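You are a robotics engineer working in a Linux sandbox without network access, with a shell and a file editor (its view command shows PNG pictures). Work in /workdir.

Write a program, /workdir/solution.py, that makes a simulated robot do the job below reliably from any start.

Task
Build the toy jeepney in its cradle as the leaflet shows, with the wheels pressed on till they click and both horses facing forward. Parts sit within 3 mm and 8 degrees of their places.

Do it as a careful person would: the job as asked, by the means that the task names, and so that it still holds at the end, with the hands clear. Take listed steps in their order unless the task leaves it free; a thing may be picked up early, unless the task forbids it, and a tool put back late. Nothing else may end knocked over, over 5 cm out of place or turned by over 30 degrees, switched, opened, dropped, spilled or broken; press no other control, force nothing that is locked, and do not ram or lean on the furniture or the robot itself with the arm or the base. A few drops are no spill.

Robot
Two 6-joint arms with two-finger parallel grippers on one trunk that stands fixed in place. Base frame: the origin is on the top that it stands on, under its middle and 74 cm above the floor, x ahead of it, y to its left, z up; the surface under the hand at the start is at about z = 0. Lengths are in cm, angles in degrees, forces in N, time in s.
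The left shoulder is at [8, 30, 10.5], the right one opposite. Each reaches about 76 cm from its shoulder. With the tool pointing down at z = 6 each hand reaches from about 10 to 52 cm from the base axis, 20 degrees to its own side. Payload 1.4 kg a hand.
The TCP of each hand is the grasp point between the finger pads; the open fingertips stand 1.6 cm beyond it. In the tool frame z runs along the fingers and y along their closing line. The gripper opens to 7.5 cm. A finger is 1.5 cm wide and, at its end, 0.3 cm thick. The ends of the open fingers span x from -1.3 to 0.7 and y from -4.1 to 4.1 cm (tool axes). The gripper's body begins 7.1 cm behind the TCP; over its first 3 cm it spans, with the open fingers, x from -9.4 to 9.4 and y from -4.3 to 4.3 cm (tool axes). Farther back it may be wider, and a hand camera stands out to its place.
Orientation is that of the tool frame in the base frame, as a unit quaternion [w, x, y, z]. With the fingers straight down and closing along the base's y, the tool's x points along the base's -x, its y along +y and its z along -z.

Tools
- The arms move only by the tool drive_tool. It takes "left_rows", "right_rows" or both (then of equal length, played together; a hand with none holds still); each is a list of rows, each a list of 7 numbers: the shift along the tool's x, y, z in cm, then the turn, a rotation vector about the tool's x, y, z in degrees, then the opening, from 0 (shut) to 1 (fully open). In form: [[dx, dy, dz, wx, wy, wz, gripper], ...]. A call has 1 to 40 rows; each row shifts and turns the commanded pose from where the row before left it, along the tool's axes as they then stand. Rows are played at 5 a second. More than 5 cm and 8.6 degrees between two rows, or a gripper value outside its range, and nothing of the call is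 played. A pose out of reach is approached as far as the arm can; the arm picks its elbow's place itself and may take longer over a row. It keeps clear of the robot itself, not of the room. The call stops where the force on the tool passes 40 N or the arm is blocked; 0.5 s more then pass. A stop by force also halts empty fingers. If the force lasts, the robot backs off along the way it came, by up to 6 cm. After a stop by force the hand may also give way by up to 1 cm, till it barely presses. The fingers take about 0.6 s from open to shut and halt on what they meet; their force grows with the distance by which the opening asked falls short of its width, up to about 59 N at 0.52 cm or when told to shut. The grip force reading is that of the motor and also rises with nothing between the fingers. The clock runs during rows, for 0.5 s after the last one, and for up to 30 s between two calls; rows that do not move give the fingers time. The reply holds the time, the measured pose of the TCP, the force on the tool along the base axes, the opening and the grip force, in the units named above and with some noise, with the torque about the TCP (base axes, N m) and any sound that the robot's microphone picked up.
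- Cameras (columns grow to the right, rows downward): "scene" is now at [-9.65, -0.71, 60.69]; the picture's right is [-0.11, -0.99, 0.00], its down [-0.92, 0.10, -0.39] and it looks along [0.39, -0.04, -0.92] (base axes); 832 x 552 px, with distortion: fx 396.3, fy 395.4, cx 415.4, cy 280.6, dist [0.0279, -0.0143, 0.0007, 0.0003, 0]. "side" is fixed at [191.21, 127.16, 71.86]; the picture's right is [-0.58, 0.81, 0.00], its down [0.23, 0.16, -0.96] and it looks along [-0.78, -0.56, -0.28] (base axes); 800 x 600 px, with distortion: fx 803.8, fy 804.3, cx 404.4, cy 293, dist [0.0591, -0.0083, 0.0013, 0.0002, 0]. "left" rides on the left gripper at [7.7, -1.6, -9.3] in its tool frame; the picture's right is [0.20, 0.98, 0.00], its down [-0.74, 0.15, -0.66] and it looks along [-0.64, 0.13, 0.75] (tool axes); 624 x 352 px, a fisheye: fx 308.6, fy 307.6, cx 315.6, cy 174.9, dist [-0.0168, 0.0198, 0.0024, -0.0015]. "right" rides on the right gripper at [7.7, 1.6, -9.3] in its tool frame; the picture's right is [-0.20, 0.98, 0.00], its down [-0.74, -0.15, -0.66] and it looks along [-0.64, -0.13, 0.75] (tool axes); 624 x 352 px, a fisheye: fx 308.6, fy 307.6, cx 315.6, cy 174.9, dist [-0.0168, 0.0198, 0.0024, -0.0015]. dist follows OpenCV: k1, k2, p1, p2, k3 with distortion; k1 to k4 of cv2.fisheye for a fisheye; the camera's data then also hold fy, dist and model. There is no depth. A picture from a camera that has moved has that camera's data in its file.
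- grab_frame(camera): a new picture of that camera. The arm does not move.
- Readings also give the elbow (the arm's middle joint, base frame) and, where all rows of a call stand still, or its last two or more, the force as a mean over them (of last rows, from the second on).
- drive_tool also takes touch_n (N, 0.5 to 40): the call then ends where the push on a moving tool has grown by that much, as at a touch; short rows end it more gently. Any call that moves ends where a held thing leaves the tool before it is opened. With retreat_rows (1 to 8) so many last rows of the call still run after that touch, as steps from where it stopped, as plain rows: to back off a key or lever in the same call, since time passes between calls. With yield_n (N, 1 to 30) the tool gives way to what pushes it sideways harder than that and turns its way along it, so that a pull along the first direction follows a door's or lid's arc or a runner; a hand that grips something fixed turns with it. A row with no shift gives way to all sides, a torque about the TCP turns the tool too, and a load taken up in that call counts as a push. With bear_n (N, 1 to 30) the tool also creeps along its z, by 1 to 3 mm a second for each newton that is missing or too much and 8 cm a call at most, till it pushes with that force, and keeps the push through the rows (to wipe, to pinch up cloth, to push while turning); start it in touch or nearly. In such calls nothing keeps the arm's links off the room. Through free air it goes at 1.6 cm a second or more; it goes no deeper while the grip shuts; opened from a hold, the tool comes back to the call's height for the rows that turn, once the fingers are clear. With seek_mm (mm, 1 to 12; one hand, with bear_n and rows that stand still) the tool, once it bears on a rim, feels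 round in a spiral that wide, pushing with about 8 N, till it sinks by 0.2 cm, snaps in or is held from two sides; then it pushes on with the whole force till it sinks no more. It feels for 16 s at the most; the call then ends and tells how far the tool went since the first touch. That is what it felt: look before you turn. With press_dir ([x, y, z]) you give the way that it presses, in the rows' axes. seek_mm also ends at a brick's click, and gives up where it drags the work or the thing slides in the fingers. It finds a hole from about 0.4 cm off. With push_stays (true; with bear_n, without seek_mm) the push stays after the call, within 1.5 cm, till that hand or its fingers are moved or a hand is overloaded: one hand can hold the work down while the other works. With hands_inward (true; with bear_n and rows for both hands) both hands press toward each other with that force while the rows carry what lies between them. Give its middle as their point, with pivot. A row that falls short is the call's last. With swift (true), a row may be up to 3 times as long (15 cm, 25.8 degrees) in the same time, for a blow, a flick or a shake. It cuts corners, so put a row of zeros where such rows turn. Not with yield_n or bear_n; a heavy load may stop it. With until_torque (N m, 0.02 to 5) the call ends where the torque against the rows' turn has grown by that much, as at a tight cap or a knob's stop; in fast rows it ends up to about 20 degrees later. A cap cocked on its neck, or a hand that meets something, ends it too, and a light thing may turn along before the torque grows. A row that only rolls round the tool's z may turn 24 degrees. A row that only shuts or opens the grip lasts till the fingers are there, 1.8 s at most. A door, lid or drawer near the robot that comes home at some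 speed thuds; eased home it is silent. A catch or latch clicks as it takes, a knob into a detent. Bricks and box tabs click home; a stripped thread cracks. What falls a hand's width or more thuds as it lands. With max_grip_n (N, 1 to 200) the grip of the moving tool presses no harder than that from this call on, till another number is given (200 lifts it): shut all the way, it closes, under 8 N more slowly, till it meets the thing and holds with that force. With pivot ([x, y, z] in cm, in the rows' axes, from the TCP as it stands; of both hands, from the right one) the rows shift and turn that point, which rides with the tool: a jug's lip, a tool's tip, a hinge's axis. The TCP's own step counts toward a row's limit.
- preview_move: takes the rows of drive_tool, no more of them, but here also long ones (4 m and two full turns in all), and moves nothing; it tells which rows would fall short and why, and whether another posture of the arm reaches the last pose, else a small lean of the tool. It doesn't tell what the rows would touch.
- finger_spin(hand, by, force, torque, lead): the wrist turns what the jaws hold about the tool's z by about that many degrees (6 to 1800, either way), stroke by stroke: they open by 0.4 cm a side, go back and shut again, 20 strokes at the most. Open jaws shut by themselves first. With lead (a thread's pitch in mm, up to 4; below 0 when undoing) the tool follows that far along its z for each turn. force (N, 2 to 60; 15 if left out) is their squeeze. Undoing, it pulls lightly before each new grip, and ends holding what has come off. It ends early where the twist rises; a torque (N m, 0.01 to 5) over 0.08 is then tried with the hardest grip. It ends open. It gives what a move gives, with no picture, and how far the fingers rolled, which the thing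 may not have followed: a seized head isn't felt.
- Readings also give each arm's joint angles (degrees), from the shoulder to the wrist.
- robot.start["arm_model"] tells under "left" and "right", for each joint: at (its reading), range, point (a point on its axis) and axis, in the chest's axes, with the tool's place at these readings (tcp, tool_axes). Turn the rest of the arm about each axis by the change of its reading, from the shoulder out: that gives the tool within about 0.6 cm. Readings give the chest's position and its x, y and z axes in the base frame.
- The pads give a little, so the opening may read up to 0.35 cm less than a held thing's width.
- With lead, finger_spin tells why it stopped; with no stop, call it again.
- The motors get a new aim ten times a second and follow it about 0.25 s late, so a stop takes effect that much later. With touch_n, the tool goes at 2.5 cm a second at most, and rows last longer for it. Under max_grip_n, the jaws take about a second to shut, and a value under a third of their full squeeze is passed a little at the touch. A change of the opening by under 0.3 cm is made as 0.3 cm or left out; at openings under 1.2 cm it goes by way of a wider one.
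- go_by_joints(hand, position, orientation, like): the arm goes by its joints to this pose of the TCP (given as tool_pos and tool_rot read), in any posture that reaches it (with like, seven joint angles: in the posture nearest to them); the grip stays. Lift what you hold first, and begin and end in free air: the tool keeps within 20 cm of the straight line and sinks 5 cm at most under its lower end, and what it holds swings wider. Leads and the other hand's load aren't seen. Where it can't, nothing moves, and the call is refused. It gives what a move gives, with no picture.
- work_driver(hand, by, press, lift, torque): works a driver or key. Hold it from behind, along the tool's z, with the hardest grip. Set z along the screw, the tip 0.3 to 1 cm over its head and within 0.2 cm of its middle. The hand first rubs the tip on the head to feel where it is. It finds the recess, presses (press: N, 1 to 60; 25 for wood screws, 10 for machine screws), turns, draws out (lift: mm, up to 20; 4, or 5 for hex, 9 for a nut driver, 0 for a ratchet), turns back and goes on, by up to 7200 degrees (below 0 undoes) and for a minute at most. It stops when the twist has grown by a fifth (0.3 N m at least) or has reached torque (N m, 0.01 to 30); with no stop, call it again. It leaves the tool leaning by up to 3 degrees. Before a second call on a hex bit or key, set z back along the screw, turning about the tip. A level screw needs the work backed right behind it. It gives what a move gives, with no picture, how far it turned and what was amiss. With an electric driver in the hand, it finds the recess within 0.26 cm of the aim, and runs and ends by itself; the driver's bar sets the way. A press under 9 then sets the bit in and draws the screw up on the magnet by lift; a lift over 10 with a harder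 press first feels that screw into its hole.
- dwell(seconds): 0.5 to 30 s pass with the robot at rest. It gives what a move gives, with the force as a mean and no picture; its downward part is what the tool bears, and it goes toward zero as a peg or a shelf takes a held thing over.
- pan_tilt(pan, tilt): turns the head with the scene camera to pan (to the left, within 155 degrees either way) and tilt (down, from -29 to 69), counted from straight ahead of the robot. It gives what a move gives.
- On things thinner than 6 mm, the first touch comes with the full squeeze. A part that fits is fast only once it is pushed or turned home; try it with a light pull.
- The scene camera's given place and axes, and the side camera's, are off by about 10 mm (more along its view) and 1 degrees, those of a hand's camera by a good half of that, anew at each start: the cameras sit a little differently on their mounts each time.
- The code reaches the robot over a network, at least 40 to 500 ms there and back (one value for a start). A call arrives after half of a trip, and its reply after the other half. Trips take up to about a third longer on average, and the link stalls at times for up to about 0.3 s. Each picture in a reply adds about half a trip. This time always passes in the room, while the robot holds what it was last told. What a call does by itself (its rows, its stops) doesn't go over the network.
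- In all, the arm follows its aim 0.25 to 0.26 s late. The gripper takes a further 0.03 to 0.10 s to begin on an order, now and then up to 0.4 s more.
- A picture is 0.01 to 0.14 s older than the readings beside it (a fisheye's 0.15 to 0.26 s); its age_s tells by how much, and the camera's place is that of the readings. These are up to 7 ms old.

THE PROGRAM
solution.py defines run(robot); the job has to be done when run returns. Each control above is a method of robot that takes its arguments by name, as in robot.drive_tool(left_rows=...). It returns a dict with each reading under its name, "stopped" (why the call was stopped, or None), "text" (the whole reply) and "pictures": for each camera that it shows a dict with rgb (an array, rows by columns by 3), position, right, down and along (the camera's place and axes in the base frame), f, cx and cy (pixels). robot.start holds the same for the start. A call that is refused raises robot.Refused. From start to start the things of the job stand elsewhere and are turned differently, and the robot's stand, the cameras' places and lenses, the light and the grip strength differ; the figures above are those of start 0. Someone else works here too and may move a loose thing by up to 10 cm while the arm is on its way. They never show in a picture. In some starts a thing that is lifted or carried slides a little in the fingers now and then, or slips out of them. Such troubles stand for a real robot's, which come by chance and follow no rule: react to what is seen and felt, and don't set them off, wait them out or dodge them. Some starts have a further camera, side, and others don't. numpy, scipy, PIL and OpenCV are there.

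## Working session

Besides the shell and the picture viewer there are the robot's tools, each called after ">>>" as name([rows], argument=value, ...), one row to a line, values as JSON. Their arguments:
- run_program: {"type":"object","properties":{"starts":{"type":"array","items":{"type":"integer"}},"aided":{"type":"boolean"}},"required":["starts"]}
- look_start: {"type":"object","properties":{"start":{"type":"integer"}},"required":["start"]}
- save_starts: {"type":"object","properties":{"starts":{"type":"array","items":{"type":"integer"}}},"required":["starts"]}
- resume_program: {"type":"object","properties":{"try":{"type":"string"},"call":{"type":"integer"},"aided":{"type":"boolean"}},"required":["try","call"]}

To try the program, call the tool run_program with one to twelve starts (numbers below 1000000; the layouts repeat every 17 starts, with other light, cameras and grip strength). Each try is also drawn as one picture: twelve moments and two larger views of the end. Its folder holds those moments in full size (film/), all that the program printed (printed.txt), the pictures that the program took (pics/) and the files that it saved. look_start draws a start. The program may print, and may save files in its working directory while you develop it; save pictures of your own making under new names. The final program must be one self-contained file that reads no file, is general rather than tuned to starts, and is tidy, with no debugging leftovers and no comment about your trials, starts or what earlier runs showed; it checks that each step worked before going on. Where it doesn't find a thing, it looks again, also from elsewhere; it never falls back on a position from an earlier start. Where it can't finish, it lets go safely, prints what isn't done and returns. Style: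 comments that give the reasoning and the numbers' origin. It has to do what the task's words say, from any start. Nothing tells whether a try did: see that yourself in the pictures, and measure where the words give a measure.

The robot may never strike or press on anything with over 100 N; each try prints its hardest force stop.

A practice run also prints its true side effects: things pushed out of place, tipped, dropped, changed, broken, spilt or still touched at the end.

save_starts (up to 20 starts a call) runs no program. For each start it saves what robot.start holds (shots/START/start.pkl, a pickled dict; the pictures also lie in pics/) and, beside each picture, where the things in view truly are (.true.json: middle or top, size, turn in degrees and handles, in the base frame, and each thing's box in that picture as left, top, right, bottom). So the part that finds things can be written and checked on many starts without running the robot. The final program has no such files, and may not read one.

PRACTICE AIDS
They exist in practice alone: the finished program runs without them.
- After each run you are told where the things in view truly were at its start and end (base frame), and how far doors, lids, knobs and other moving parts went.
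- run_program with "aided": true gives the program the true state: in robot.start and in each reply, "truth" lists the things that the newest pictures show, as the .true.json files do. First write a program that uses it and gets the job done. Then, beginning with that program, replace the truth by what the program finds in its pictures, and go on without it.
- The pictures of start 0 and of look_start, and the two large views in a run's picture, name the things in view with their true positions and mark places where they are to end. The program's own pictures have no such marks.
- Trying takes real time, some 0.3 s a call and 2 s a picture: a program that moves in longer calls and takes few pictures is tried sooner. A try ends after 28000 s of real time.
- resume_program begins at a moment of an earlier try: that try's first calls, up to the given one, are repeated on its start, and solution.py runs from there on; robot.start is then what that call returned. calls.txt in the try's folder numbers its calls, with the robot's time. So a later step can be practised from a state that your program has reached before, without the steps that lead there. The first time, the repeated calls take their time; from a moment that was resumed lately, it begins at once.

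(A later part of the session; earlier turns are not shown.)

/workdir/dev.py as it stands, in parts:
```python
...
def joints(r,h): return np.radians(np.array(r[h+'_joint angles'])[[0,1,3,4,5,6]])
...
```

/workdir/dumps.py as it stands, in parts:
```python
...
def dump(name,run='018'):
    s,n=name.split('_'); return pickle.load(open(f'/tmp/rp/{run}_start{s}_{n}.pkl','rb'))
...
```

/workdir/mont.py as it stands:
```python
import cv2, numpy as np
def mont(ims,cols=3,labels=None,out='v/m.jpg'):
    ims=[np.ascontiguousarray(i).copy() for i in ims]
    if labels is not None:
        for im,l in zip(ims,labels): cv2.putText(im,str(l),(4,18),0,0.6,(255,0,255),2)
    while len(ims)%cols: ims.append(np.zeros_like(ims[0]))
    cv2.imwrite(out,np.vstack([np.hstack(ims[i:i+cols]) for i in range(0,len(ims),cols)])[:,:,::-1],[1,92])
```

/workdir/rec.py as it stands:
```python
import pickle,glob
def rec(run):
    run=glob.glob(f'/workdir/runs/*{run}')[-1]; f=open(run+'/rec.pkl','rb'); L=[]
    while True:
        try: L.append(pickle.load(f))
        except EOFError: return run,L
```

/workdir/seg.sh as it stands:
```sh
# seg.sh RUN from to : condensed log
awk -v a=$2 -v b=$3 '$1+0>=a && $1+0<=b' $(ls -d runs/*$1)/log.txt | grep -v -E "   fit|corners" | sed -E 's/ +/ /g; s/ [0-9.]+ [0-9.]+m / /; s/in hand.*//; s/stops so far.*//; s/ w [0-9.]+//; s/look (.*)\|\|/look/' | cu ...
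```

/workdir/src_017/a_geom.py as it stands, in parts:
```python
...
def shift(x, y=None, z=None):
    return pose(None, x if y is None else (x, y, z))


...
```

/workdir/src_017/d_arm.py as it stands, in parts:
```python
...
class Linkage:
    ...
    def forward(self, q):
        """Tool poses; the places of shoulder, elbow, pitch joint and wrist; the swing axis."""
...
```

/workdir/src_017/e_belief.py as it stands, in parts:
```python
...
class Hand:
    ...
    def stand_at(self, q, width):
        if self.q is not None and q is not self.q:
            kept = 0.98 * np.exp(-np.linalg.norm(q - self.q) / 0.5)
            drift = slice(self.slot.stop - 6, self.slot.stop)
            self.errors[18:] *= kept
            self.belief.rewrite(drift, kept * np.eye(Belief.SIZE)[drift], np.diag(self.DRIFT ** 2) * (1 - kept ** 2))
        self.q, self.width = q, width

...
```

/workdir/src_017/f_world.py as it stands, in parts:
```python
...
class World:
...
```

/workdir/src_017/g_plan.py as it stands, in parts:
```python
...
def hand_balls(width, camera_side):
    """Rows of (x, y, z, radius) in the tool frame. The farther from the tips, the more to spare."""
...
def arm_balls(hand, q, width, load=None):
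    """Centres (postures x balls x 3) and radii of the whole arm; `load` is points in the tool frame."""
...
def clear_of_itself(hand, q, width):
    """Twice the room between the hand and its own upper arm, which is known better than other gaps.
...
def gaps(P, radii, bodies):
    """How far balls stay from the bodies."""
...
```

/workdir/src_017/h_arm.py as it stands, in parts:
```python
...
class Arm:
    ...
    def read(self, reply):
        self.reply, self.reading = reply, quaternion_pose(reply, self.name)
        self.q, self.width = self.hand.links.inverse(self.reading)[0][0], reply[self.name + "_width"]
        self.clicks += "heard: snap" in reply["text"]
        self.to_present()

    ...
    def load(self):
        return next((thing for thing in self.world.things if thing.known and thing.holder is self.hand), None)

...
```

```bash
cd /workdir; grep -E "^ *(247|248) " runs/018_start144/log.txt | cut -c1-400; python - <<'E'
from rec import rec
import numpy as np
run,L=rec('018_start144')
for n in (245,247,248,249):
    k,a,r=L[n]; print(n,k,r['left_tool_pos'],r['left_joint angles']); print('   ',[l for l in r['text'].split('\n') if not l.startswith(('left','right','clock','chest','head','truth'))])
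print(np.round(L[247][1]['left_rows'],2))
print([j['range'] for j in L[0][2]['arm_model']['left']['joints']] if 'joints' in L[0][2]['arm_model']['left'] else L[0][2]['arm_model']['left'].keys())
E
echo; grep -c "lag 0.00 0.00 0.00" runs/018_*/log.txt; grep -h -E "out of reach|stopped" runs/018_*/log.txt | cut -c1-260
```

```text
 247  441.9  31.5m l rows 4  lag 0.00 0.00 0.00 | 0.0 0.0 0.0 F -2 1 2 w 0.51  
 248  443.3  31.5m l rows 3  lag 0.13 0.11 0.32 | 0.5 0.1 0.0 F -1 -0 2 w 0.51  
 248  443.3  31.5m   seated -0.10 -0.09 1.85 | 0.4 -0.1 0.3 in hand 1.04 -0.02 2.35 | -0.3 -139.0 0.1
245 drive_tool [9.61, 6.75, 5.3] [84.5, -34.9, 0.0, 151.5, 23.7, 97.5, 10.8]
    []
247 drive_tool [9.72, 6.46, 4.54] [84.2, -33.6, 0.0, 153.0, 20.6, 97.3, 10.2]
    []
248 drive_tool [9.72, 6.47, 4.53] [84.2, -33.6, 0.0, 153.0, 20.6, 97.3, 10.2]
    []
249 drive_tool [8.87, 9.25, 7.81] [85.7, -44.7, 0.0, 149.3, 35.0, 97.2, 10.7]
    []
[[ 0.22  0.05  0.47  0.2  -0.05  0.11  0.  ]
 [ 0.22  0.05  0.47  0.2  -0.05  0.11  0.  ]
 [ 0.22  0.05  0.47  0.2  -0.05  0.11  0.  ]
 [ 0.    0.    0.    0.    0.    0.    0.  ]]
dict_keys(['at', 'range', 'point', 'axis', 'slides', 'tcp', 'tool_axes'])

runs/018_start124/log.txt:0
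runs/018_start127/log.txt:2
runs/018_start128/log.txt:0
runs/018_start134/log.txt:0
runs/018_start135/log.txt:1
runs/018_start136/log.txt:0
runs/018_start137/log.txt:1
runs/018_start141/log.txt:0
runs/018_start144/log.txt:1
runs/018_start145/log.txt:0
runs/018_start146/log.txt:0
runs/018_start152/log.txt:0
 260  459.0  32.4m    SETBACK the arm was stopped
 154  315.3  25.4m l rows 20  lag 0.00 0.00 0.00 | 0.0 0.0 0.0 F -0 3 -0 w 0.0 stopped in row 6 (left hand): the held thing left the tool; the commanded pose is now the measured one heard: thud stopped in row 6 (left hand): the held thing left the tool; the co
 137  252.2  21.0m    SETBACK out of reach
```

```bash
cd /workdir; cat src/d_arm.py src/g_plan.py
```

```text
# ----------------------------------------------------------------------------------------------
# Kinematics. Joints here are (slew, shoulder, elbow, pitch, swing, roll), alike for both arms,
# with swing 0 for a straight wrist. The lengths are those of robot.start["arm_model"].
# ----------------------------------------------------------------------------------------------
SHOULDER, UPPER_ARM, WRIST = (2.0, 10.5), 26.4, 7.4
FOREARM, FOREARM_RISE = np.hypot(24.5, 6.0), np.arctan2(6.0, 24.5)
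WRIST_IN_TOOL = np.array([-4.41, 0, -16.63])
LEVEL_TOOL = np.array([[0.0, 0, 1], [0, 1, 0], [-1, 0, 0]])


def turns(axis, angles):
    R = np.zeros((len(angles), 3, 3))
    i, j = (axis + 1) % 3, (axis + 2) % 3
    R[:, axis, axis] = 1
    R[:, i, i] = R[:, j, j] = np.cos(angles)
    R[:, j, i], R[:, i, j] = np.sin(angles), -np.sin(angles)
    return R


class Linkage:
    """Forward and inverse kinematics of one arm, for many postures at once."""

    def __init__(self, model):
        used = [0, 1, 3, 4, 5, 6]
        self.foot = np.r_[model["point"][0][:2], 0.0]
        spans = np.array(model["range"])[used] - np.array([0, 0, 0, 0, 90, 0])[:, None]
        spans[0] *= model["axis"][0][2]
        self.low, self.high = np.sort(spans * DEG, axis=1).T

    def forward(self, q):
        """Tool poses; the places of shoulder, elbow, pitch joint and wrist; the swing axis."""
        q = np.atleast_2d(q)
        slew = turns(2, q[:, 0])
        forearm, pitch = q[:, 1] + q[:, 2] - np.pi / 2 - FOREARM_RISE, q[:, 1:4].sum(1) - np.pi / 2
        joints = [self.foot + slew @ np.array([SHOULDER[0], 0, SHOULDER[1]])]
        for length, dip in ((UPPER_ARM, q[:, 1] - np.pi / 2), (FOREARM, forearm), (WRIST, pitch)):
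            link = slew @ turns(1, dip)
            joints.append(joints[-1] + length * link[:, :, 0])
        T = np.tile(np.eye(4), (len(q), 1, 1))
        T[:, :3, :3] = link @ turns(2, q[:, 4]) @ turns(0, q[:, 5]) @ LEVEL_TOOL
        T[:, :3, 3] = joints[-1] - T[:, :3, :3] @ WRIST_IN_TOOL
        return T, np.stack(joints, 1), link[:, :, 2]

    def inverse(self, T, bias=0):
        """Joint readings for tool poses, if the joints stand `bias` beyond them; and their room."""
        T = np.reshape(T, (-1, 4, 4))
        w = T[:, :3, 3] + T[:, :3, :3] @ WRIST_IN_TOOL - self.foot
        middle = (self.low[0] + self.high[0]) / 2
        slew = (np.arctan2(w[:, 1], w[:, 0]) - middle + np.pi) % (2 * np.pi) + middle - np.pi
        R = turns(2, -slew) @ T[:, :3, :3] @ LEVEL_TOOL.T
        pitch, swing = np.arctan2(-R[:, 2, 0], R[:, 0, 0]), np.arcsin(np.clip(R[:, 1, 0], -1, 1))
        roll = np.arctan2(-R[:, 1, 2], R[:, 1, 1])
        out = np.hypot(w[:, 0], w[:, 1]) - WRIST * np.cos(pitch) - SHOULDER[0]
        up = w[:, 2] + WRIST * np.sin(pitch) - SHOULDER[1]
        cos_bend = (out ** 2 + up ** 2 - UPPER_ARM ** 2 - FOREARM ** 2) / (2 * UPPER_ARM * FOREARM)
        bend = np.arccos(np.clip(cos_bend, -1, 1))
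        shoulder = np.arctan2(out, up) - np.arctan2(FOREARM * np.sin(bend), UPPER_ARM + FOREARM * np.cos(bend))
        elbow = bend + FOREARM_RISE
        q = np.c_[slew, shoulder, elbow, pitch + np.pi / 2 - shoulder - elbow, swing, roll]
        return q - bias, np.where(np.abs(cos_bend) < 1, self.room(q - bias), -1)

    def jacobian(self, q):
        """How the tool moves, in its own axes, with each joint."""
        nearby = self.forward(q + 1e-4 * np.eye(7, 6, -1))[0]
        steps = inv(nearby[0]) @ nearby[1:] * 1e4
        return np.c_[steps[:, :3, 3], steps[:, [2, 0, 1], [1, 2, 0]]].T

    def room(self, q):
        """Distance (rad) from the limits. A straight elbow counts as one, and so does a wrist within
        7 cm of the slew axis, where small steps of the tool ask for great ones of that joint."""
        forearm, pitch = q[:, 1] + q[:, 2] - FOREARM_RISE, q[:, 1:4].sum(1)
        out = SHOULDER[0] + UPPER_ARM * np.sin(q[:, 1]) + FOREARM * np.sin(forearm) + WRIST * np.sin(pitch)
        return np.c_[q - self.low, self.high - q, (q[:, 2] - FOREARM_RISE) / 3, (out - 7) / 15].min(1)


# ----------------------------------------------------------------------------------------------
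# Room to move. The arm is a set of balls, and paths are sought among postures that keep clear.
# ----------------------------------------------------------------------------------------------
FAR = 4.0                           # clearances beyond this are of no interest
FOLDS = np.array([(0, 85, 78), (-20, 90, 80), (-37, 104, 82)]) * DEG     # shoulder, elbow, pitch; the hand is high
RANDOM = np.random.default_rng(0)
# The leaflet stands at the table's back edge; the wall rises there.
# Till the leaflet is found, all the room behind the jeepney is shunned.
WALL_BEHIND = Shape([box(11, 60, -150, 150, 0, 100, ANY)])
BEHIND_JEEPNEY = Shape([prism([(17, 0), (60, 0), (60, 28), (31, 28)], 1, -32, 26, ANY), box(37, 60, -150, 150, 0, 100, ANY)])


def finger_section(z):
    """The back edge (x) and the inner and outer faces (y) of the hull round a finger."""
    return [np.interp(-z, (-1.6, 6.0), ends) for ends in ((-0.8, -9.8), (0, 0.2), (0.29, 2.4))]


@functools.lru_cache(maxsize=64)
def hand_balls(width, camera_side):
    """Rows of (x, y, z, radius) in the tool frame. The farther from the tips, the more to spare."""
    balls = []
    for z in (1.45, 1.05, 0.6, 0.1, -0.5, -1.2, -2.0, -3.0, -4.1, -5.4):
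        back, inner, outer = finger_section(z)
        r = (outer - inner) / 2
        balls += [(x, s * (width / 2 + inner + r), z, r + 0.04 * (1.45 - z)) for s in SIDES
                  for x in np.linspace(back + 1.8 * r, 0.54 - r, 3 if z > -2.5 else 4)]
    slides = max(4.3, width / 2 + 2.6) - 1.2
    balls += [(x, y, -7.2, 1.7) for x in (-8.6, -5.9, -3.2, -0.5) for y in np.linspace(-slides, slides, 4)]
    balls += [(x, y, -8.6, 1.8) for x in (-8.1, -0.5) for y in (-3.1, 0, 3.1)]
    balls += [(-4.4, 0, z, 3.6) for z in (-11, -14, -17, -20)]
    balls += [(x, camera_side * (x + 1.5) / 5.8, -12.1 + 0.23 * x, 1.0) for x in (0.5, 2.3, 4.1, 5.9)]
    return np.array(balls + [(8.4, camera_side * 1.7, -10.2, 1.7), (8.9, camera_side * 1.8, -11.2, 1.9)])


def arm_balls(hand, q, width, load=None):
    """Centres (postures x balls x 3) and radii of the whole arm; `load` is points in the tool frame."""
    T, joints, swing_axis = hand.links.forward(q + hand.bias(hand.q))
    balls = hand_balls(round(width, 1), np.sign(hand.camera.local[1, 3]))
    if load is not None:
        balls = np.vstack([balls, np.c_[load, np.zeros(len(load))]])
    centres = [balls[:, :3] @ T[:, :3, :3].transpose(0, 2, 1) + T[:, None, :3, 3],
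               joints[:, 3:] + np.array([4, 7.5])[:, None] * swing_axis[:, None]]
    for link, shares in enumerate([(0.6, 0.8, 1), (0.2, 0.4, 0.6, 0.8, 1)]):
        centres.append(joints[:, link, None] + np.array(shares)[:, None] * np.diff(joints, axis=1)[:, link, None])
    return apply(twist(hand.errors[12:18]), np.concatenate(centres, 1)), np.r_[balls[:, 3], 3.8, 3.8, [5.0] * 8]


def clear_of_itself(hand, q, width):
    """Twice the room between the hand and its own upper arm, which is known better than other gaps.
    The camera touches that arm 3.7 cm from its axis; the robot halts the gripper 4.9 cm from it."""
    T, joints, _ = hand.links.forward(q)
    balls = hand_balls(round(width, 1), np.sign(hand.camera.local[1, 3]))
    P = balls[:, :3] @ T[:, :3, :3].transpose(0, 2, 1) + (T[:, :3, 3] - joints[:, 0])[:, None]
    axis = unit(joints[:, 1] - joints[:, 0])[:, None]
    away = np.linalg.norm(P - axis * np.clip((P * axis).sum(2, keepdims=True), 0, UPPER_ARM), axis=2)
    return 2 * (away - balls[:, 3] - np.r_[np.full(len(balls) - 6, 5.3), [4.0] * 6]).min(1)


def gaps(P, radii, bodies):
    """How far balls stay from the bodies."""
    gap = np.full(len(P), FAR)
    lo, hi = P.min(0) - FAR - radii.max(), P.max(0) + FAR + radii.max()
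    for shape, T in bodies:
        centre = apply(T, shape.centre)
        if (centre + shape.radius < lo).any() or (centre - shape.radius > hi).any():
            continue
        local = apply(inv(T), P)
        outside = np.abs(local - shape.centre) - (shape.hi.max(0) - shape.centre)
        near = np.flatnonzero(np.maximum(np.maximum(outside[:, 0], outside[:, 1]), outside[:, 2]) - radii < gap)
        for part in np.array_split(near, len(near) // 4000 + 1):
            gap[part] = np.minimum(gap[part], shape.distance(local[part]) - radii[part])
    return gap


class Space:
    """Where one arm may go at this opening, with the thing that it holds, among the other things."""

    def __init__(self, world, hand, width, without=(), other_parked=False):
        held = [t for t in world.things if t.known and t.chain[0].holder is hand and t.chain[0] not in without]
        self.hand, self.width = hand, width
        self.load = np.vstack([apply(inv(hand.pose) @ t.pose, t.shape.skin) for t in held]) if held else None
        self.bodies = world.obstacles([*without, *held])
        self.bodies += [(shape, t.pose) for kind, shape in (("leaflet", WALL_BEHIND), ("chassis", BEHIND_JEEPNEY))
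                        for t in world.things if t.placed and t.kind == kind][:1]
        other = next(h for h in world.hands.values() if h is not hand)
        centres, radii = arm_balls(other, (other.parking if other_parked else other.q)[None], OPEN)
        self.other = cKDTree(centres[0, radii > 0.9])

    def clearance(self, q):
        centres, radii = arm_balls(self.hand, np.atleast_2d(q), self.width, self.load)
        gap = gaps(centres.reshape(-1, 3), np.tile(radii, len(centres)), self.bodies).reshape(len(centres), -1)
        big = radii > 0.9
        to_other = self.other.query(centres[:, big], distance_upper_bound=15)[0] - radii[big] - 7
        return np.c_[gap, to_other, centres[..., 2] - radii, clear_of_itself(self.hand, q, self.width)].min(1)

    def postures_near(self, poses):
        """Postures for the poses; a joint that would pass its limit stays short of it."""
        links = self.hand.links
        return np.clip(self.hand.postures(np.array(poses))[0], links.low + 0.04, links.high - 0.04)

    def exits(self, q):
        """Postures through which to leave q: raised, drawn back along the fingers, or folded up."""
        T = self.hand.pose_at(q)
        inward = unit((self.hand.links.foot - T[:3, 3]) * (1, 1, 0))
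        poses = [shift(up * UP + back * inward) @ T for up in (2.5, 6, 11) for back in (0, up / 2)]
        poses += [T @ shift(0, 0, -back) for back in (4, 9)]
        return [*self.postures_near(poses), *(np.r_[q[0], fold, 0, q[5]] for fold in FOLDS)]

    def side_exits(self, q):
        """More of them: raised to any side, or folded up with the hand rolled."""
        sides = [(np.cos(a), np.sin(a), 2) for a in np.arange(0, 360, 60) * DEG]
        poses = [shift(np.multiply(side, far)) @ self.hand.pose_at(q) for side in sides for far in (1.2, 3.5)]
        return [*self.postures_near(poses), *(np.r_[q[0], fold, 0, roll * DEG] for fold in FOLDS for roll in (-90, 0, 90))]

    def route(self, start, goal, margin):
        """Postures close together from start to goal, and their clearances; None if there is no way.
        Near either end, the margin shrinks to what that end has."""
        ends = np.array([start, goal])
        at_ends, places = self.clearance(ends), self.hand.links.forward(ends)[0][:, :3, 3]

        @functools.lru_cache(maxsize=None)
        def leg(i, j):
            q = np.linspace(nodes[i], nodes[j], int(cost[i, j] / 1.5) + 2)
            away = np.linalg.norm(self.hand.links.forward(q)[0][:, None, :3, 3] - places, axis=2)
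            need = np.minimum(margin, (at_ends - 0.1 + 0.2 * away).min(1))
            if self.hand.links.room(q).min() < min(0, self.hand.links.room(ends).min()) - 0.01:
                return None
            if (self.clearance(q[::4]) < need[::4]).any():
                return None
            clear = self.clearance(q)
            return (q, clear) if (clear >= need).all() else None

        nodes = ends
        for exits in (self.exits, self.side_exits, lambda q: np.repeat(self.exits(q), 3, 0) + RANDOM.normal(0, 0.3, (33, 6))):
            more = np.vstack([exits(q) for q in ends])
            more = more[(self.hand.links.room(more) > 0.02) & (self.clearance(more) > min(margin, at_ends.min() - 0.1))]
            nodes = np.vstack([nodes, more])
            leg.cache_clear()
            cost = np.linalg.norm((nodes[:, None] - nodes) * (45, 45, 35, 25, 20, 15), axis=2) + 2
            while True:
                total, before = dijkstra(cost, indices=1, return_predecessors=True)
                if np.isinf(total[0]):
                    break
                i, legs = 0, []
                while i != 1 and leg(i, before[i]):
                    legs.append(leg(i, before[i]))
                    i = before[i]
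                if i == 1:
                    return [np.concatenate(part) for part in zip(*legs)]
                cost[i, before[i]] = cost[before[i], i] = np.inf
        return None
```

```bash
cd /workdir; python - <<'E'
from rec import rec
import numpy as np,glob
for r_ in ['144','127','135']:
    run,L=rec('018_start'+r_)
    for n,(k,a,r) in enumerate(L):
        t=r.get('text','')
        if 'reach' in t or 'short' in t: print(r_,n,[l for l in t.split('\n') if 'reach' in l or 'short' in l], r['left_joint angles'], r['left_tool_pos'])
print(L[0][2]['arm_model']['left']['range'])
E
bash seg.sh 018_start127 235 256 200 | grep -v -E "CHECKP|NOWAY|exits"
```

```text
144 247 ["left hand out of reach, approached as far as the arm can: row 3 (row 3: the arm would meet the robot's body; short by 0.5 cm and 0.0 degrees)"] [84.2, -33.6, 0.0, 153.0, 20.6, 97.3, 10.2] [9.72, 6.46, 4.54]
127 240 ['left hand out of reach, approached as far as the arm can: row 4 (row 4: joint 6 at its end (1 is at the shoulder); short by 0.8 cm and 1.0 degrees)'] [22.2, 64.3, 0.0, 39.4, 59.6, 125.8, -117.8] [64.88, 19.91, 4.73]
127 255 ["left hand out of reach, approached as far as the arm can: row 7 (row 7: the arm would meet the robot's body; short by 0.4 cm and 0.0 degrees)"] [84.1, -44.7, 0.0, 149.5, 36.2, 96.1, 10.8] [9.05, 9.78, 7.4]
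135 260 ["left hand out of reach, approached as far as the arm can: row 15 (row 15: the arm would meet the robot's body; short by 0.8 cm and 1.0 degrees)"] [-71.3, -37.8, 0.0, 150.6, 43.8, 44.7, -59.5] [20.24, 43.53, 6.54]
[[-148.0, 173.0], [-88.0, 118.0], [0.0, 0.0], [2.0, 175.0], [-88.0, 88.0], [2.0, 178.0], [-118.0, 118.0]]
 235 look true -8.7 -0.1 6.8 yaw 0 err -0.17 0.09 -0.06
 235 LEFT bonnet 0.01 0.01 -0.04 | 0.1 -0.5 -0.5
 235 early sign 0.00 0.00
 235 early horse 0.04 0.04
 235 early horse 3.87 5.07
 235 MOVE horse left cost 12.8 grip -1.40 0.00 3.35 | 169.1 0.0 61.6 skew 0 0 0 to table
 236 l rows 19 lag -0.01 -0.01 0.14 | 0.2 0.1 0.3 F -7 4 -0 
 237 look true 10.3 21.6 2.6 yaw 92 err 0.17 0.03 -0.06
 238 l rows 4 lag 0.02 -0.03 0.12 | -0.3 -0.3 0.5 F -5 3 -2 
 239 look true 10.3 21.6 2.6 yaw 92 err 0.15 0.08 -0.06
 240 l rows 5 lag 0.00 0.00 0.00 | 0.0 0.0 0.0 F -8 3 -1 
 241 l rows 5 lag 0.31 -0.19 -0.46 | -0.0 0.5 -0.4 F -4 2 -3 
 241 early horse 5.05 6.32
 241 MOVE horse left cost 14.0 grip -1.56 0.00 3.23 | 0.0 140.0 0.0 skew 6 0 -5 to table
 242 l rows 38 lag -0.09 0.26 -0.05 | -0.0 0.1 0.3 F -10 4 -3 
 243 look true 10.3 21.6 2.6 yaw 92 err 0.15 0.08 -0.06
 244 l rows 4 lag -0.07 0.06 -0.05 | 0.2 0.2 0.3 F -4 1 1 
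 245 look true 10.3 21.6 2.6 yaw 92 err 0.15 0.08 -0.05
 246 l rows 5 lag -0.14 0.08 0.03 | 0.4 0.3 0.1 F -7 1 -1 
 247 l rows 2 lag -0.12 0.15 -0.00 | 0.1 0.0 0.1 F -7 2 1 
 247 gripped 0.53 of 0.58 off 0.00 -0.07 -0.02 | 0.1 0.2 0.2
 248 l rows 4 lag -0.05 0.17 -0.12 | -0.1 0.0 0.2 F -5 2 0 
 249 look true 10.2 21.7 4.2 yaw 91 err 0.04 0.18 -0.15
 250 l rows 19 lag 0.04 0.05 -0.16 | 0.4 -0.3 0.3 F 1 -2 2 
 251 look true -17.5 -28.9 4.6 yaw -25 err -0.16 0.16 -0.16
 252 l rows 4 lag 0.02 -0.11 -0.22 | 0.4 0.0 0.3 F -1 -0 2 
 253 l rows 3 lag 0.08 -0.16 -0.07 | 0.4 0.4 0.1 F 1 -1 1 
 253 seated -0.03 0.05 0.89 | 0.1 -0.3 -0.2 
 254 l rows 3 lag 0.24 -0.22 0.21 | 0.4 0.7 -0.1 F 1 -1 1 
 254 seated -0.03 0.06 0.88 | 0.1 -0.3 -0.2 
 255 l rows 8 lag 0.00 0.00 0.00 | 0.0 0.0 0.0 F 1 -1 -3 
 256 look true -17.5 -28.8 1.8 yaw -25 err -0.55 0.26 0.12
 256 LEFT horse -0.26 -0.01 0.22 | 0.1 -3.2 0.5
 256 MOVE panel left cost 0.5 grip -0.40 0.00 5.81 | 0.0 160.0 0.0 skew 0 0 0 to chassis
```

```bash
cd /workdir; cat > t101.py <<'E'
from rec import rec
import numpy as np,glob,pickle,os
out=[]
for d in sorted(glob.glob('runs/*/rec.pkl')):
    f=open(d,'rb'); n=-1
    while True:
        try: k,a,r=pickle.load(f)
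        except Exception: break
        n+=1
        if k!='drive_tool': continue
        h='left' if 'left_rows' in a else 'right'
        t=[l for l in r['text'].split('\n') if 'out of reach' in l or 'stopped' in l]
        out.append((d.split('/')[1],n,h,r[h+'_joint angles'],r[h+'_width'],t[0][-110:] if t else '',r[h+'_tool_pos']))
pickle.dump(out,open('/tmp/post.pkl','wb')); print(len(out))
E
time python t101.py; python - <<'E'
import pickle,numpy as np
o=pickle.load(open('/tmp/post.pkl','rb'))
for x in o:
    if 'body' in x[5] or 'itself' in x[5] or 'blocked' in x[5]: print(x[:5],x[5][-70:],x[6])
print()
seen=set()
for x in o:
    q=x[3]
    if q[3]>143 and not x[5]:
        key=(x[0],round(q[3]/3),round(q[4]/10))
        if key not in seen: seen.add(key); print(x[:4],x[6])
E
```

```text
4780
('009_start7', 69, 'left', [-112.7, -38.3, 0.0, 157.4, 9.1, 105.1, 3.5], 0.0)  the arm would meet the robot's body; short by 0.2 cm and 5.0 degrees) [-7.7, 52.19, 6.59]
('009_start7', 70, 'left', [-112.7, -38.3, 0.0, 157.4, 9.1, 105.1, 3.5], 0.0)  the arm would meet the robot's body; short by 0.3 cm and 4.0 degrees) [-7.69, 52.18, 6.58]
('009_start7', 71, 'left', [-112.7, -38.3, 0.0, 157.4, 9.1, 105.1, 3.5], 0.0)  the arm would meet the robot's body; short by 0.3 cm and 4.0 degrees) [-7.69, 52.18, 6.58]
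('009_start7', 72, 'left', [-112.7, -38.3, 0.0, 157.4, 9.1, 105.1, 3.5], 0.0)  the arm would meet the robot's body; short by 0.3 cm and 4.0 degrees) [-7.69, 52.18, 6.58]
('009_start7', 82, 'left', [-113.1, -36.0, 0.0, 161.2, 3.2, 104.0, 4.9], 0.0)  the arm would meet the robot's body; short by 0.3 cm and 0.0 degrees) [-7.5, 52.25, 4.53]
('009_start7', 83, 'left', [-113.1, -36.0, 0.0, 161.2, 3.2, 104.0, 4.9], 0.0)  the arm would meet the robot's body; short by 0.4 cm and 0.0 degrees) [-7.5, 52.25, 4.53]
('009_start7', 84, 'left', [-113.1, -36.0, 0.0, 161.2, 3.2, 104.0, 4.9], 0.0)  the arm would meet the robot's body; short by 0.4 cm and 0.0 degrees) [-7.5, 52.25, 4.53]
('009_start7', 85, 'left', [-113.1, -36.0, 0.0, 161.2, 3.2, 104.0, 4.9], 0.0)  the arm would meet the robot's body; short by 0.4 cm and 0.0 degrees) [-7.5, 52.25, 4.53]
('013_start34', 61, 'right', [-83.6, -27.3, 0.0, 129.0, 84.8, 90.5, 1.5], 7.5)  the arm would meet the robot's body; short by 0.9 cm and 4.0 degrees) [6.85, -37.97, 11.5]
('018_start127', 255, 'left', [84.1, -44.7, 0.0, 149.5, 36.2, 96.1, 10.8], 1.29)  the arm would meet the robot's body; short by 0.4 cm and 0.0 degrees) [9.05, 9.78, 7.4]
('018_start135', 260, 'left', [-71.3, -37.8, 0.0, 150.6, 43.8, 44.7, -59.5], 5.53)  the arm would meet the robot's body; short by 0.8 cm and 1.0 degrees) [20.24, 43.53, 6.54]
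('018_start144', 247, 'left', [84.2, -33.6, 0.0, 153.0, 20.6, 97.3, 10.2], 0.51)  the arm would meet the robot's body; short by 0.5 cm and 0.0 degrees) [9.72, 6.46, 4.54]

('009_start10', 70, 'left', [81.8, 0.9, 0.0, 148.2, -19.3, 97.5, -79.9]) [17.77, -6.23, 3.43]
('009_start10', 75, 'left', [81.3, 2.4, 0.0, 148.7, -21.7, 97.7, -80.8]) [18.16, -6.34, 3.0]
('009_start10', 77, 'left', [81.3, 3.8, 0.0, 149.1, -25.1, 97.7, -80.9]) [18.21, -6.79, 2.93]
('009_start10', 83, 'left', [81.3, 8.4, 0.0, 151.0, -36.3, 98.7, -82.0]) [18.66, -7.7, 2.63]
('009_start10', 85, 'left', [81.3, 10.2, 0.0, 151.7, -40.5, 99.0, -82.3]) [18.77, -7.98, 2.5]
('009_start10', 87, 'left', [82.5, 8.1, 0.0, 159.5, -52.6, 99.9, -82.0]) [17.97, -6.21, 3.75]
('009_start10', 91, 'left', [82.4, 10.4, 0.0, 160.0, -55.8, 100.0, -82.0]) [18.03, -6.2, 3.21]
('009_start10', 96, 'left', [82.7, 16.3, 0.0, 160.6, -66.8, 100.8, -83.2]) [18.2, -6.83, 3.35]
('009_start10', 100, 'left', [82.6, 21.6, 0.0, 160.7, -76.0, 101.5, -84.6]) [18.5, -7.22, 3.55]
('009_start10', 102, 'left', [82.7, 12.0, 0.0, 160.8, -59.8, 100.8, -82.8]) [18.1, -6.14, 3.28]
('009_start7', 41, 'left', [-129.9, -24.5, 0.0, 145.3, 26.5, 69.0, -40.7]) [-7.74, 51.52, 5.2]
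('009_start7', 42, 'left', [-129.2, -25.3, 0.0, 145.6, 26.2, 69.4, -39.8]) [-7.49, 51.6, 5.31]
('009_start7', 46, 'left', [-129.8, -24.8, 0.0, 146.8, 24.7, 69.3, -39.9]) [-7.65, 51.44, 4.69]
('009_start7', 49, 'left', [-129.7, -23.6, 0.0, 148.7, 21.5, 69.3, -39.9]) [-7.63, 51.51, 3.62]
('009_start7', 53, 'left', [-129.1, -37.2, 0.0, 156.4, 12.7, 74.2, -25.5]) [-7.98, 51.51, 5.89]
('009_start7', 59, 'left', [-128.5, -37.8, 0.0, 158.0, 9.4, 74.4, -23.7]) [-7.89, 51.97, 5.89]
('009_start7', 63, 'left', [-128.4, -36.9, 0.0, 161.2, 4.6, 74.2, -23.1]) [-7.78, 51.99, 4.63]
('009_start7', 67, 'left', [-128.3, -35.7, 0.0, 163.7, 1.4, 74.3, -23.0]) [-7.56, 51.75, 3.32]
('009_start7', 79, 'left', [-113.0, -36.6, 0.0, 160.3, 4.8, 104.1, 4.9]) [-7.45, 52.26, 5.01]
('009_start7', 93, 'left', [-90.7, -42.6, 0.0, 160.9, 10.3, 142.9, 28.3]) [-6.26, 50.93, 8.72]
('009_start7', 97, 'left', [-90.9, -40.8, 0.0, 163.7, 5.4, 142.9, 28.2]) [-6.35, 50.95, 7.34]
('009_start7', 119, 'left', [-81.3, -13.7, 0.0, 153.6, 30.7, 135.0, -104.6]) [-5.6, 51.85, 5.51]
('009_start7', 125, 'left', [-81.0, -10.9, 0.0, 154.7, 26.8, 136.3, -104.8]) [-5.67, 52.07, 4.74]
('009_start7', 127, 'left', [-80.8, -9.0, 0.0, 155.5, 24.6, 136.3, -104.6]) [-5.58, 52.09, 4.03]
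('009_start7', 129, 'left', [-82.8, -10.3, 0.0, 150.3, 28.9, 136.7, -107.0]) [-6.14, 53.63, 6.38]
('011_start0', 83, 'right', [161.1, -29.5, 0.0, 146.1, 58.4, 83.1, -51.5]) [-5.8, -24.44, 3.4]
('011_start0', 85, 'right', [161.4, -30.1, 0.0, 143.5, 61.7, 83.2, -50.9]) [-5.8, -24.51, 4.67]
('011_start13', 36, 'right', [41.8, -18.5, 0.0, 144.7, -0.1, 79.1, -67.7]) [33.22, -6.78, 10.12]
('011_start13', 54, 'right', [62.0, -21.2, 0.0, 146.3, -4.3, 99.5, 32.0]) [22.72, 0.49, 10.28]
('013_start34', 56, 'left', [64.1, -43.9, 0.0, 148.8, 38.1, 97.7, -52.0]) [20.18, 13.71, 8.7]
('013_start34', 87, 'right', [48.3, -28.4, 0.0, 147.0, 10.6, 75.4, -72.1]) [27.16, -5.99, 10.72]
('018_start124', 34, 'left', [102.8, -51.3, 0.0, 144.1, 51.9, 88.9, -103.4]) [5.25, 8.73, 12.74]
('018_start124', 368, 'right', [39.5, -18.0, 0.0, 144.5, 0.9, 77.9, -67.0]) [33.72, -7.75, 9.68]
('018_start127', 132, 'left', [60.6, -35.3, 0.0, 155.6, 19.5, 54.9, -33.6]) [10.5, 6.64, 5.39]
('018_start127', 134, 'left', [60.6, -31.4, 0.0, 157.7, 14.7, 54.4, -33.5]) [10.45, 6.38, 3.71]
('018_start127', 139, 'left', [60.7, -29.8, 0.0, 160.6, 9.2, 53.8, -33.7]) [10.33, 6.21, 2.54]
('018_start127', 140, 'left', [50.1, -39.2, 0.0, 156.5, 30.1, 48.4, -44.7]) [11.49, 9.81, 4.97]
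('018_start127', 250, 'left', [83.3, -35.9, 0.0, 149.7, 27.3, 96.9, 10.9]) [9.85, 7.22, 6.13]
('018_start127', 252, 'left', [82.2, -35.3, 0.0, 153.4, 22.9, 95.8, 9.9]) [10.03, 7.35, 4.44]
('018_start134', 137, 'left', [-71.7, -26.3, 0.0, 144.4, 46.6, 52.0, -69.2]) [18.71, 46.18, 5.29]
('018_start134', 139, 'left', [-71.6, -23.6, 0.0, 147.7, 41.5, 51.3, -69.4]) [18.92, 46.05, 3.32]
('018_start134', 142, 'left', [-71.4, -22.4, 0.0, 149.2, 38.8, 51.2, -69.3]) [19.01, 46.03, 2.41]
('018_start134', 333, 'right', [57.0, -20.3, 0.0, 143.3, 56.7, 89.3, -86.5]) [18.52, -18.44, 2.88]
('018_start134', 376, 'left', [-5.8, -29.3, 0.0, 148.6, 48.5, 105.6, 44.2]) [21.19, 33.07, 2.38]
('018_start134', 378, 'left', [-6.1, -30.3, 0.0, 145.7, 52.1, 104.9, 43.7]) [21.29, 33.0, 3.84]
('018_start135', 180, 'left', [-39.9, -5.3, 0.0, 143.2, -1.5, 61.2, -26.1]) [35.67, 46.57, 3.34]
('018_start135', 184, 'left', [-45.4, -14.0, 0.0, 144.6, 8.3, 57.5, -31.1]) [32.16, 46.58, 5.2]
('018_start135', 261, 'left', [4.0, -39.7, 0.0, 154.5, 28.4, 125.8, 41.6]) [27.27, 35.9, 5.91]
('018_start135', 263, 'left', [5.6, -39.3, 0.0, 159.6, 21.8, 128.8, 42.5]) [27.28, 36.05, 4.27]
('018_start135', 265, 'left', [5.1, -38.6, 0.0, 160.8, 19.7, 128.9, 42.1]) [27.21, 36.28, 3.65]
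('018_start135', 268, 'left', [19.6, -43.1, 0.0, 156.0, 39.6, 136.5, 58.7]) [24.99, 33.29, 5.59]
('018_start135', 270, 'left', [-6.9, -57.3, 0.0, 151.9, 50.0, 96.3, -86.8]) [23.2, 38.31, 9.48]
('018_start135', 312, 'left', [-24.0, -20.4, 0.0, 143.3, 30.0, 79.0, -20.3]) [28.53, 38.18, 3.73]
('018_start135', 317, 'left', [-23.9, -18.9, 0.0, 145.6, 26.4, 78.8, -20.5]) [28.51, 38.09, 2.35]
('018_start135', 332, 'left', [-1.1, -27.9, 0.0, 148.1, 18.3, 88.2, 1.5]) [32.47, 29.87, 5.8]
('018_start135', 334, 'left', [-0.4, -25.8, 0.0, 151.0, 14.2, 89.2, 1.7]) [32.27, 29.81, 3.95]
('018_start135', 336, 'left', [-1.0, -24.7, 0.0, 151.6, 12.9, 88.8, 1.7]) [32.34, 29.99, 3.39]
('018_start135', 339, 'left', [-0.8, -36.0, 0.0, 150.6, 24.7, 89.3, 1.8]) [29.62, 29.94, 6.06]
('018_start137', 97, 'left', [18.5, -24.8, 0.0, 143.6, 57.7, 88.4, -75.1]) [22.04, 28.64, 3.77]
('018_start137', 187, 'right', [58.0, -22.8, 0.0, 151.7, 4.6, 113.8, 22.6]) [25.55, -8.39, 5.11]
('018_start137', 191, 'right', [57.3, -19.3, 0.0, 154.5, -2.6, 112.2, 23.1]) [25.79, -7.86, 3.4]
('018_start137', 193, 'right', [57.3, -17.9, 0.0, 155.4, -5.1, 112.8, 23.0]) [25.95, -7.88, 2.86]
('018_start137', 195, 'right', [64.0, -30.3, 0.0, 155.1, 9.8, 117.4, 27.8]) [22.59, -9.27, 5.23]
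('018_start137', 314, 'left', [72.5, -13.2, 0.0, 143.2, 8.1, 71.5, -20.7]) [11.77, -1.03, 4.66]
('018_start141', 458, 'left', [0.7, -56.0, 0.0, 145.2, 36.8, 86.0, 19.2]) [27.35, 27.14, 14.19]
('018_start144', 164, 'left', [-19.5, -11.0, 0.0, 146.0, -5.8, 74.7, -11.2]) [39.36, 38.04, 4.98]
('018_start144', 170, 'left', [-19.1, -5.7, 0.0, 149.1, -13.9, 74.6, -11.4]) [39.6, 37.88, 2.31]
('018_start144', 171, 'left', [-19.1, -5.4, 0.0, 149.6, -15.4, 74.6, -11.4]) [39.71, 37.89, 2.24]
('018_start144', 172, 'left', [-22.5, -18.9, 0.0, 152.1, -3.5, 72.4, -13.2]) [35.99, 38.03, 4.73]
('018_start144', 245, 'left', [84.5, -34.9, 0.0, 151.5, 23.7, 97.5, 10.8]) [9.61, 6.75, 5.3]
('018_start144', 248, 'left', [84.2, -33.6, 0.0, 153.0, 20.6, 97.3, 10.2]) [9.72, 6.47, 4.53]
('018_start144', 249, 'left', [85.7, -44.7, 0.0, 149.3, 35.0, 97.2, 10.7]) [8.87, 9.25, 7.81]
('018_start144', 306, 'left', [30.4, -39.8, 0.0, 143.3, 22.9, 96.6, 31.6]) [29.6, 15.72, 13.58]
('018_start144', 394, 'right', [105.3, -49.7, 0.0, 144.6, 50.2, 89.7, 100.6]) [-3.83, -10.73, 12.21]
('018_start144', 419, 'right', [69.2, -35.0, 0.0, 154.7, 5.8, 103.0, 35.4]) [17.38, -3.57, 8.29]
('018_start152', 144, 'left', [-41.2, -9.9, 0.0, 143.1, -0.2, 57.9, -26.0]) [35.71, 46.47, 5.84]
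('018_start152', 146, 'left', [-41.2, -7.1, 0.0, 145.9, -6.6, 57.7, -26.1]) [35.89, 46.53, 4.14]
('018_start152', 151, 'left', [-47.1, -15.6, 0.0, 147.8, 2.9, 53.7, -30.6]) [32.31, 46.52, 5.58]
('018_start152', 242, 'left', [-23.9, -22.1, 0.0, 144.5, 28.9, 78.8, -20.6]) [28.55, 38.12, 3.87]
('018_start152', 244, 'left', [-23.7, -21.0, 0.0, 145.6, 26.8, 78.6, -20.6]) [28.63, 38.01, 3.1]
('018_start152', 260, 'left', [-1.1, -27.7, 0.0, 147.8, 19.0, 88.4, 1.4]) [32.35, 29.94, 5.76]
('018_start152', 262, 'left', [-0.4, -26.8, 0.0, 151.3, 14.4, 88.5, 1.5]) [32.14, 29.61, 4.12]
('018_start152', 264, 'left', [-0.7, -25.2, 0.0, 152.0, 12.5, 88.9, 1.6]) [32.31, 29.88, 3.46]
('018_start152', 269, 'left', [-1.1, -36.7, 0.0, 150.9, 23.5, 88.5, 1.4]) [29.96, 29.94, 6.39]
real	0m2.314s
user	0m0.612s
sys	0m0.956s
```

```bash
cd /workdir; cat > t102.py <<'E'
from load import *
o=pickle.load(open('/tmp/post.pkl','rb'))
start=pickle.load(open('shots/0/start.pkl','rb')); W=World(start)
rows=[]
for run,n,h,j,w,txt,p in o:
    H=W.hands[h]; q=np.radians([j[0]*np.sign(start['arm_model'][h]['axis'][0][2]),j[1],j[3],j[4],j[5]-90,j[6]])
    if j[3]<120 : continue
    H.stand_at(q,w); T,joints,sw=H.links.forward(q)
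    if np.linalg.norm(T[0,:3,3]-p)>1.5: 
        q[4]*=-1; T,joints,sw=H.links.forward(q)
    assert np.linalg.norm(T[0,:3,3]-p)<1.5,(T[0,:3,3],p,j)
    c,r=arm_balls(H,q[None],w); c=c[0]; nb=len(hand_balls(round(w,1),1))
    g=gaps(c[:nb+2],r[:nb+2],[(FOOT,shift(H.links.foot))]); gp=gaps(c,r,[(POLE,np.eye(4))])
    ax=np.linalg.norm((c[:nb+2]-H.links.foot)[:,:2],axis=1)-r[:nb+2]
    rows.append((run,n,'STOP' if 'body' in txt else '',g.min(),g.argmin()-nb,ax.min(),ax.argmin()-nb,clear_of_itself(H,q[None],w)[0],gp.min(),np.degrees(q),np.linalg.norm(joints[0,3]-joints[0,0]),np.linalg.norm(joints[0,2]-joints[0,0])))
for r in rows:
    if r[2]: print(r[0],r[1],r[2],np.array(r[3:9]),r[9].round(),np.array(r[10:]))
for key in (5,8):
  print(); seen=set()
  for r in sorted(rows,key=lambda r:r[key]):
    if not r[2] and (r[0],r[1]//8) not in seen and len(seen)<14: seen.add((r[0],r[1]//8)); print(r[0],r[1],r[2],np.array(r[3:9]),r[9].round(),np.array(r[10:]))
E
python t102.py
```

```text
Traceback (most recent call last):
  File "/workdir/t102.py", line 11, in <module>
    assert np.linalg.norm(T[0,:3,3]-p)<1.5,(T[0,:3,3],p,j)
           ^^^^^^^^^^^^^^^^^^^^^^^^^^^^^^^
AssertionError: (array([14.82, 48.34,  5.15]), [22.15, 42.43, 5.15], [-50.9, 3.3, 0.0, 121.4, 65.0, 83.5, 40.5])
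```

```bash
cd /workdir; python - <<'E'
s=open('t102.py').read()
a=s.index("    if np.linalg.norm(T[0,:3,3]-p)>1.5"); b=s.index("    c,r=arm_balls")
s=s[:a]+"""    q=min((q*(1,1,1,1,a,b) for a in (1,-1) for b in (1,-1)),key=lambda q:np.linalg.norm(H.links.forward(q)[0][0,:3,3]-p)); T,joints,sw=H.links.forward(q)
    if np.linalg.norm(T[0,:3,3]-p)>1.5: continue
"""+s[b:]
open('t102.py','w').write(s)
E
python t102.py
```

```text
009_start7 69 STOP [ 3.68 -1.    9.64 -7.   10.8   4.  ] [113. -38. 157.   9.  15.  -4.] [16.72 16.15]
009_start7 70 STOP [ 3.68 -1.    9.64 -7.   10.8   4.  ] [113. -38. 157.   9.  15.  -4.] [16.72 16.15]
009_start7 71 STOP [ 3.68 -1.    9.64 -7.   10.8   4.  ] [113. -38. 157.   9.  15.  -4.] [16.72 16.15]
009_start7 72 STOP [ 3.68 -1.    9.64 -7.   10.8   4.  ] [113. -38. 157.   9.  15.  -4.] [16.72 16.15]
009_start7 82 STOP [ 1.96 -1.    9.62 -7.   11.6   4.  ] [113. -36. 161.   3.  14.  -5.] [15.69 14.52]
009_start7 83 STOP [ 1.96 -1.    9.62 -7.   11.6   4.  ] [113. -36. 161.   3.  14.  -5.] [15.69 14.52]
009_start7 84 STOP [ 1.96 -1.    9.62 -7.   11.6   4.  ] [113. -36. 161.   3.  14.  -5.] [15.69 14.52]
009_start7 85 STOP [ 1.96 -1.    9.62 -7.   11.6   4.  ] [113. -36. 161.   3.  14.  -5.] [15.69 14.52]
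013_start34 61 STOP [  3.   -96.     0.25  -1.    -1.59   4.  ] [-84. -27. 129.  85.  -0.   2.] [20.97 27.66]
018_start127 255 STOP [ 0.88 -1.    6.08 -1.    0.74  4.  ] [-84. -45. 150.  36.   6. -11.] [16.9  19.48]
018_start135 260 STOP [  4.   -98.     9.23  -1.     8.05   4.  ] [ 71. -38. 151.  44. -45.  60.] [15.44 19.02]
018_start144 247 STOP [ 3.73 -1.    9.09 -1.    7.52  3.8 ] [-84. -34. 153.  21.   7. -10.] [17.29 18.01]

011_start13 43  [  4.   -98.     0.67  -1.     0.82   4.  ] [-53. -35. 128.  74.   0.  16.] [22.34 28.16]
018_start146 359  [  4.   -98.     1.35  -1.     2.18   4.  ] [ 14. -29. 123.  75.  -3.  11.] [24.03 29.76]
018_start146 367  [  4.   -98.     1.56  -1.     1.36   4.  ] [ 12. -29. 126.  72.  -2.   9.] [23.17 28.72]
018_start146 371  [ 3.51 -2.    1.61 -1.    0.4   4.  ] [ 13. -30. 129.  69.  -2.  10.] [22.27 27.66]
018_start146 342  [  4.   -98.     1.63  -1.     2.69   4.  ] [ 11. -28. 122.  76.  -2.   9.] [24.56 30.31]
018_start146 348  [ 3.88 -2.    1.88 -1.    0.77  4.  ] [ 12. -28. 128.  70.  -2.  10.] [22.6  28.04]
018_start137 507  [  4.   -98.     1.92  -1.     3.75   4.  ] [ 15. -31. 122.  76.  -5.  18.] [24.73 30.42]
018_start137 512  [ 3.31 -2.    2.13 -1.    1.14  4.  ] [ 16. -31. 129.  68.  -5.  17.] [22.23 27.59]
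018_start141 32  [  4.   -98.     2.21  -1.     2.73   4.  ] [-79. -31. 126.  70.   1.   0.] [23.52 28.91]
018_start137 340  [  4.   -98.     2.91  -1.     3.92   4.  ] [ 22. -31. 125.  73.  -6.  23.] [23.68 29.28]
018_start134 466  [ 3.07 -2.    3.05 -1.    4.24  4.  ] [ -5. -42. 129.  59.   1.   1.] [23.36 27.7 ]
018_start134 442  [ 3.11 -2.    3.09 -1.    4.34  4.  ] [ -6. -42. 129.  59.   1.   0.] [23.41 27.74]
018_start137 329  [ 2.38 -2.    3.11 -1.    1.65  4.  ] [ 21. -30. 131.  66.  -6.  22.] [21.67 26.9 ]
018_start135 270  [  3.24 -24.     3.44  -7.     2.99   4.  ] [  7. -57. 152.  50.   6.  87.] [14.09 18.47]

009_start10 92  [  4.   -98.    16.96  -7.    18.23   1.03] [-83.  12. 160. -58.  10.  82.] [21.59 15.03]
009_start10 87  [  4.   -98.    16.94  -7.    18.42   1.04] [-82.   8. 160. -53.  10.  82.] [21.55 15.25]
009_start10 102  [  4.   -98.    16.68  -7.    17.69   1.07] [-83.  12. 161. -60.  11.  83.] [21.33 14.69]
018_start127 149  [  4.   -98.    11.36  -1.    11.2    1.26] [-78.  -5. 131.  46.  -6.  30.] [23.91 26.78]
009_start10 70  [  4.   -98.    19.67  -7.    24.54   1.4 ] [-82.   1. 148. -19.   7.  80.] [24.12 20.02]
009_start10 75  [  4.   -98.    19.74  -7.    24.4    1.49] [-81.   2. 149. -22.   8.  81.] [24.12 19.81]
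018_start146 105  [  4.   -98.     9.67  -1.     7.29   2.02] [-80.   0. 128.  52.  -0.   7.] [24.58 28.08]
018_start146 102  [  4.   -98.     9.78  -1.     7.56   2.13] [-80.   0. 126.  54.   0.   7.] [24.95 28.61]
018_start146 322  [  4.   -98.    15.01 -17.    15.47   2.4 ] [-74. -11. 136.  52.  10. -77.] [21.08 24.95]
018_start134 22  [  4.   -98.    23.31  -7.    34.52   2.51] [-78.  -4. 120.  30.  -0. -96.] [30.6  30.85]
018_start144 382  [  4.   -98.    12.4   -1.    13.4    2.59] [-83.  -5. 128.  46.   6. -13.] [25.42 28.19]
011_start0 113  [  4.   -98.    15.37 -17.    16.4    2.86] [-87. -17. 134.  51.  18. -57.] [22.01 25.66]
018_start128 27  [  4.   -98.    19.27 -17.    24.79   3.  ] [-66.  -9. 122.  52.  -3. -55.] [27.21 30.34]
018_start124 34  [  4.   -98.     4.89  -7.     6.7    3.08] [-103.  -51.  144.   52.   -1.  103.] [17.44 21.7 ]
```

```bash
cd /workdir; python - <<'E'
s=open('t102.py').read()
a=s.index("    rows.append(")
s=s[:a]+"""    P=c[:nb]-H.links.foot; d=np.linalg.norm(P-np.c_[0*P[:,0],np.clip(P[:,1],-7,7),0*P[:,0]],axis=1)-r[:nb]
    rows.append((run,n,'STOP' if 'body' in txt else '',d.min(),d.argmin()-nb,P[d.argmin()],np.degrees(q)))
seen=set()
for r in sorted(rows,key=lambda r:r[3]):
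    if (r[0],r[1]//4,r[2]) not in seen and (len(seen)<25 or r[2]): seen.add((r[0],r[1]//4,r[2])); print(r[0],r[1],r[2],round(r[3],2),r[4],r[5].round(1),r[6].round())
"""
open('t103.py','w').write(s)
E
python t103.py
```

```text
009_start7 82 STOP 5.33 -1 [-3.4 11.9  4.1] [113. -36. 161.   3.  14.  -5.]
009_start7 84 STOP 5.33 -1 [-3.4 11.9  4.1] [113. -36. 161.   3.  14.  -5.]
009_start7 81  5.41 -1 [-3.4 11.9  4.2] [113. -36. 161.   4.  14.  -5.]
009_start7 79  5.58 -1 [-3.4 11.9  4.5] [113. -37. 160.   5.  14.  -5.]
018_start127 138  6.11 -1 [ 7.1 -9.5  2.6] [-60. -30. 160.  10. -36.  34.]
018_start135 260 STOP 6.15 -1 [ 0.  11.1  6.9] [ 71. -38. 151.  44. -45.  60.]
018_start127 253  6.3 -1 [-2.2 -9.9  7.3] [-83. -35. 154.  22.   6. -10.]
018_start127 135  6.34 -1 [ 7.1 -9.3  3.5] [-60. -31. 159.  14. -36.  34.]
009_start7 75  6.36 -1 [-3.6 11.8  5.7] [113. -38. 158.   8.  15.  -4.]
009_start7 101  6.38 -1 [ 0.1 15.   2.1] [ 91. -39. 166.   0.  52. -26.]
009_start7 99  6.52 -1 [ 0.3 15.   2.5] [ 91. -40. 165.   4.  53. -28.]
009_start7 69 STOP 6.58 -1 [-3.7 11.8  6. ] [113. -38. 157.   9.  15.  -4.]
009_start7 72 STOP 6.58 -1 [-3.7 11.8  6. ] [113. -38. 157.   9.  15.  -4.]
018_start144 247 STOP 6.61 -1 [ -2.3 -10.7   7.3] [-84. -34. 153.  21.   7. -10.]
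018_start144 248  6.61 -1 [ -2.3 -10.7   7.3] [-84. -34. 153.  21.   7. -10.]
009_start7 86  6.65 -1 [-2.6 12.1  6.4] [109. -36. 155.  12.  17.  -6.]
009_start7 95  7.12 -1 [ 0.2 15.1  3.9] [ 91. -42. 162.   8.  53. -28.]
009_start7 141  7.29 -16 [-1.6 15.2  3.5] [ 77.  -5. 156.  24.  57.  99.]
018_start134 144  7.3 -2 [ 0.  15.   4.2] [ 72. -22. 150.  38. -39.  69.]
018_start144 245  7.32 -1 [ -2.5 -10.5   8.1] [-84. -35. 152.  24.   7. -11.]
009_start7 128  7.36 -32 [-2.2 15.4  2.6] [ 80.  -8. 156.  24.  47. 104.]
018_start134 143  7.39 -2 [-0.1 15.   4.4] [ 72. -22. 149.  38. -39.  69.]
009_start7 127  7.43 -32 [-2.1 15.4  2.7] [ 81.  -9. 156.  25.  46. 105.]
009_start7 139  7.52 -16 [-1.5 15.3  4. ] [ 77.  -6. 156.  25.  56.  98.]
009_start7 67  7.52 -1 [-8.9  8.1  2.9] [128. -36. 164.   1. -16.  23.]
018_start127 255 STOP 8.74 -2 [-2.5 -8.4 10. ] [-84. -45. 150.  36.   6. -11.]
013_start34 61 STOP 10.45 -97 [-3.1 -8.3 10.1] [-84. -27. 129.  85.  -0.   2.]
```

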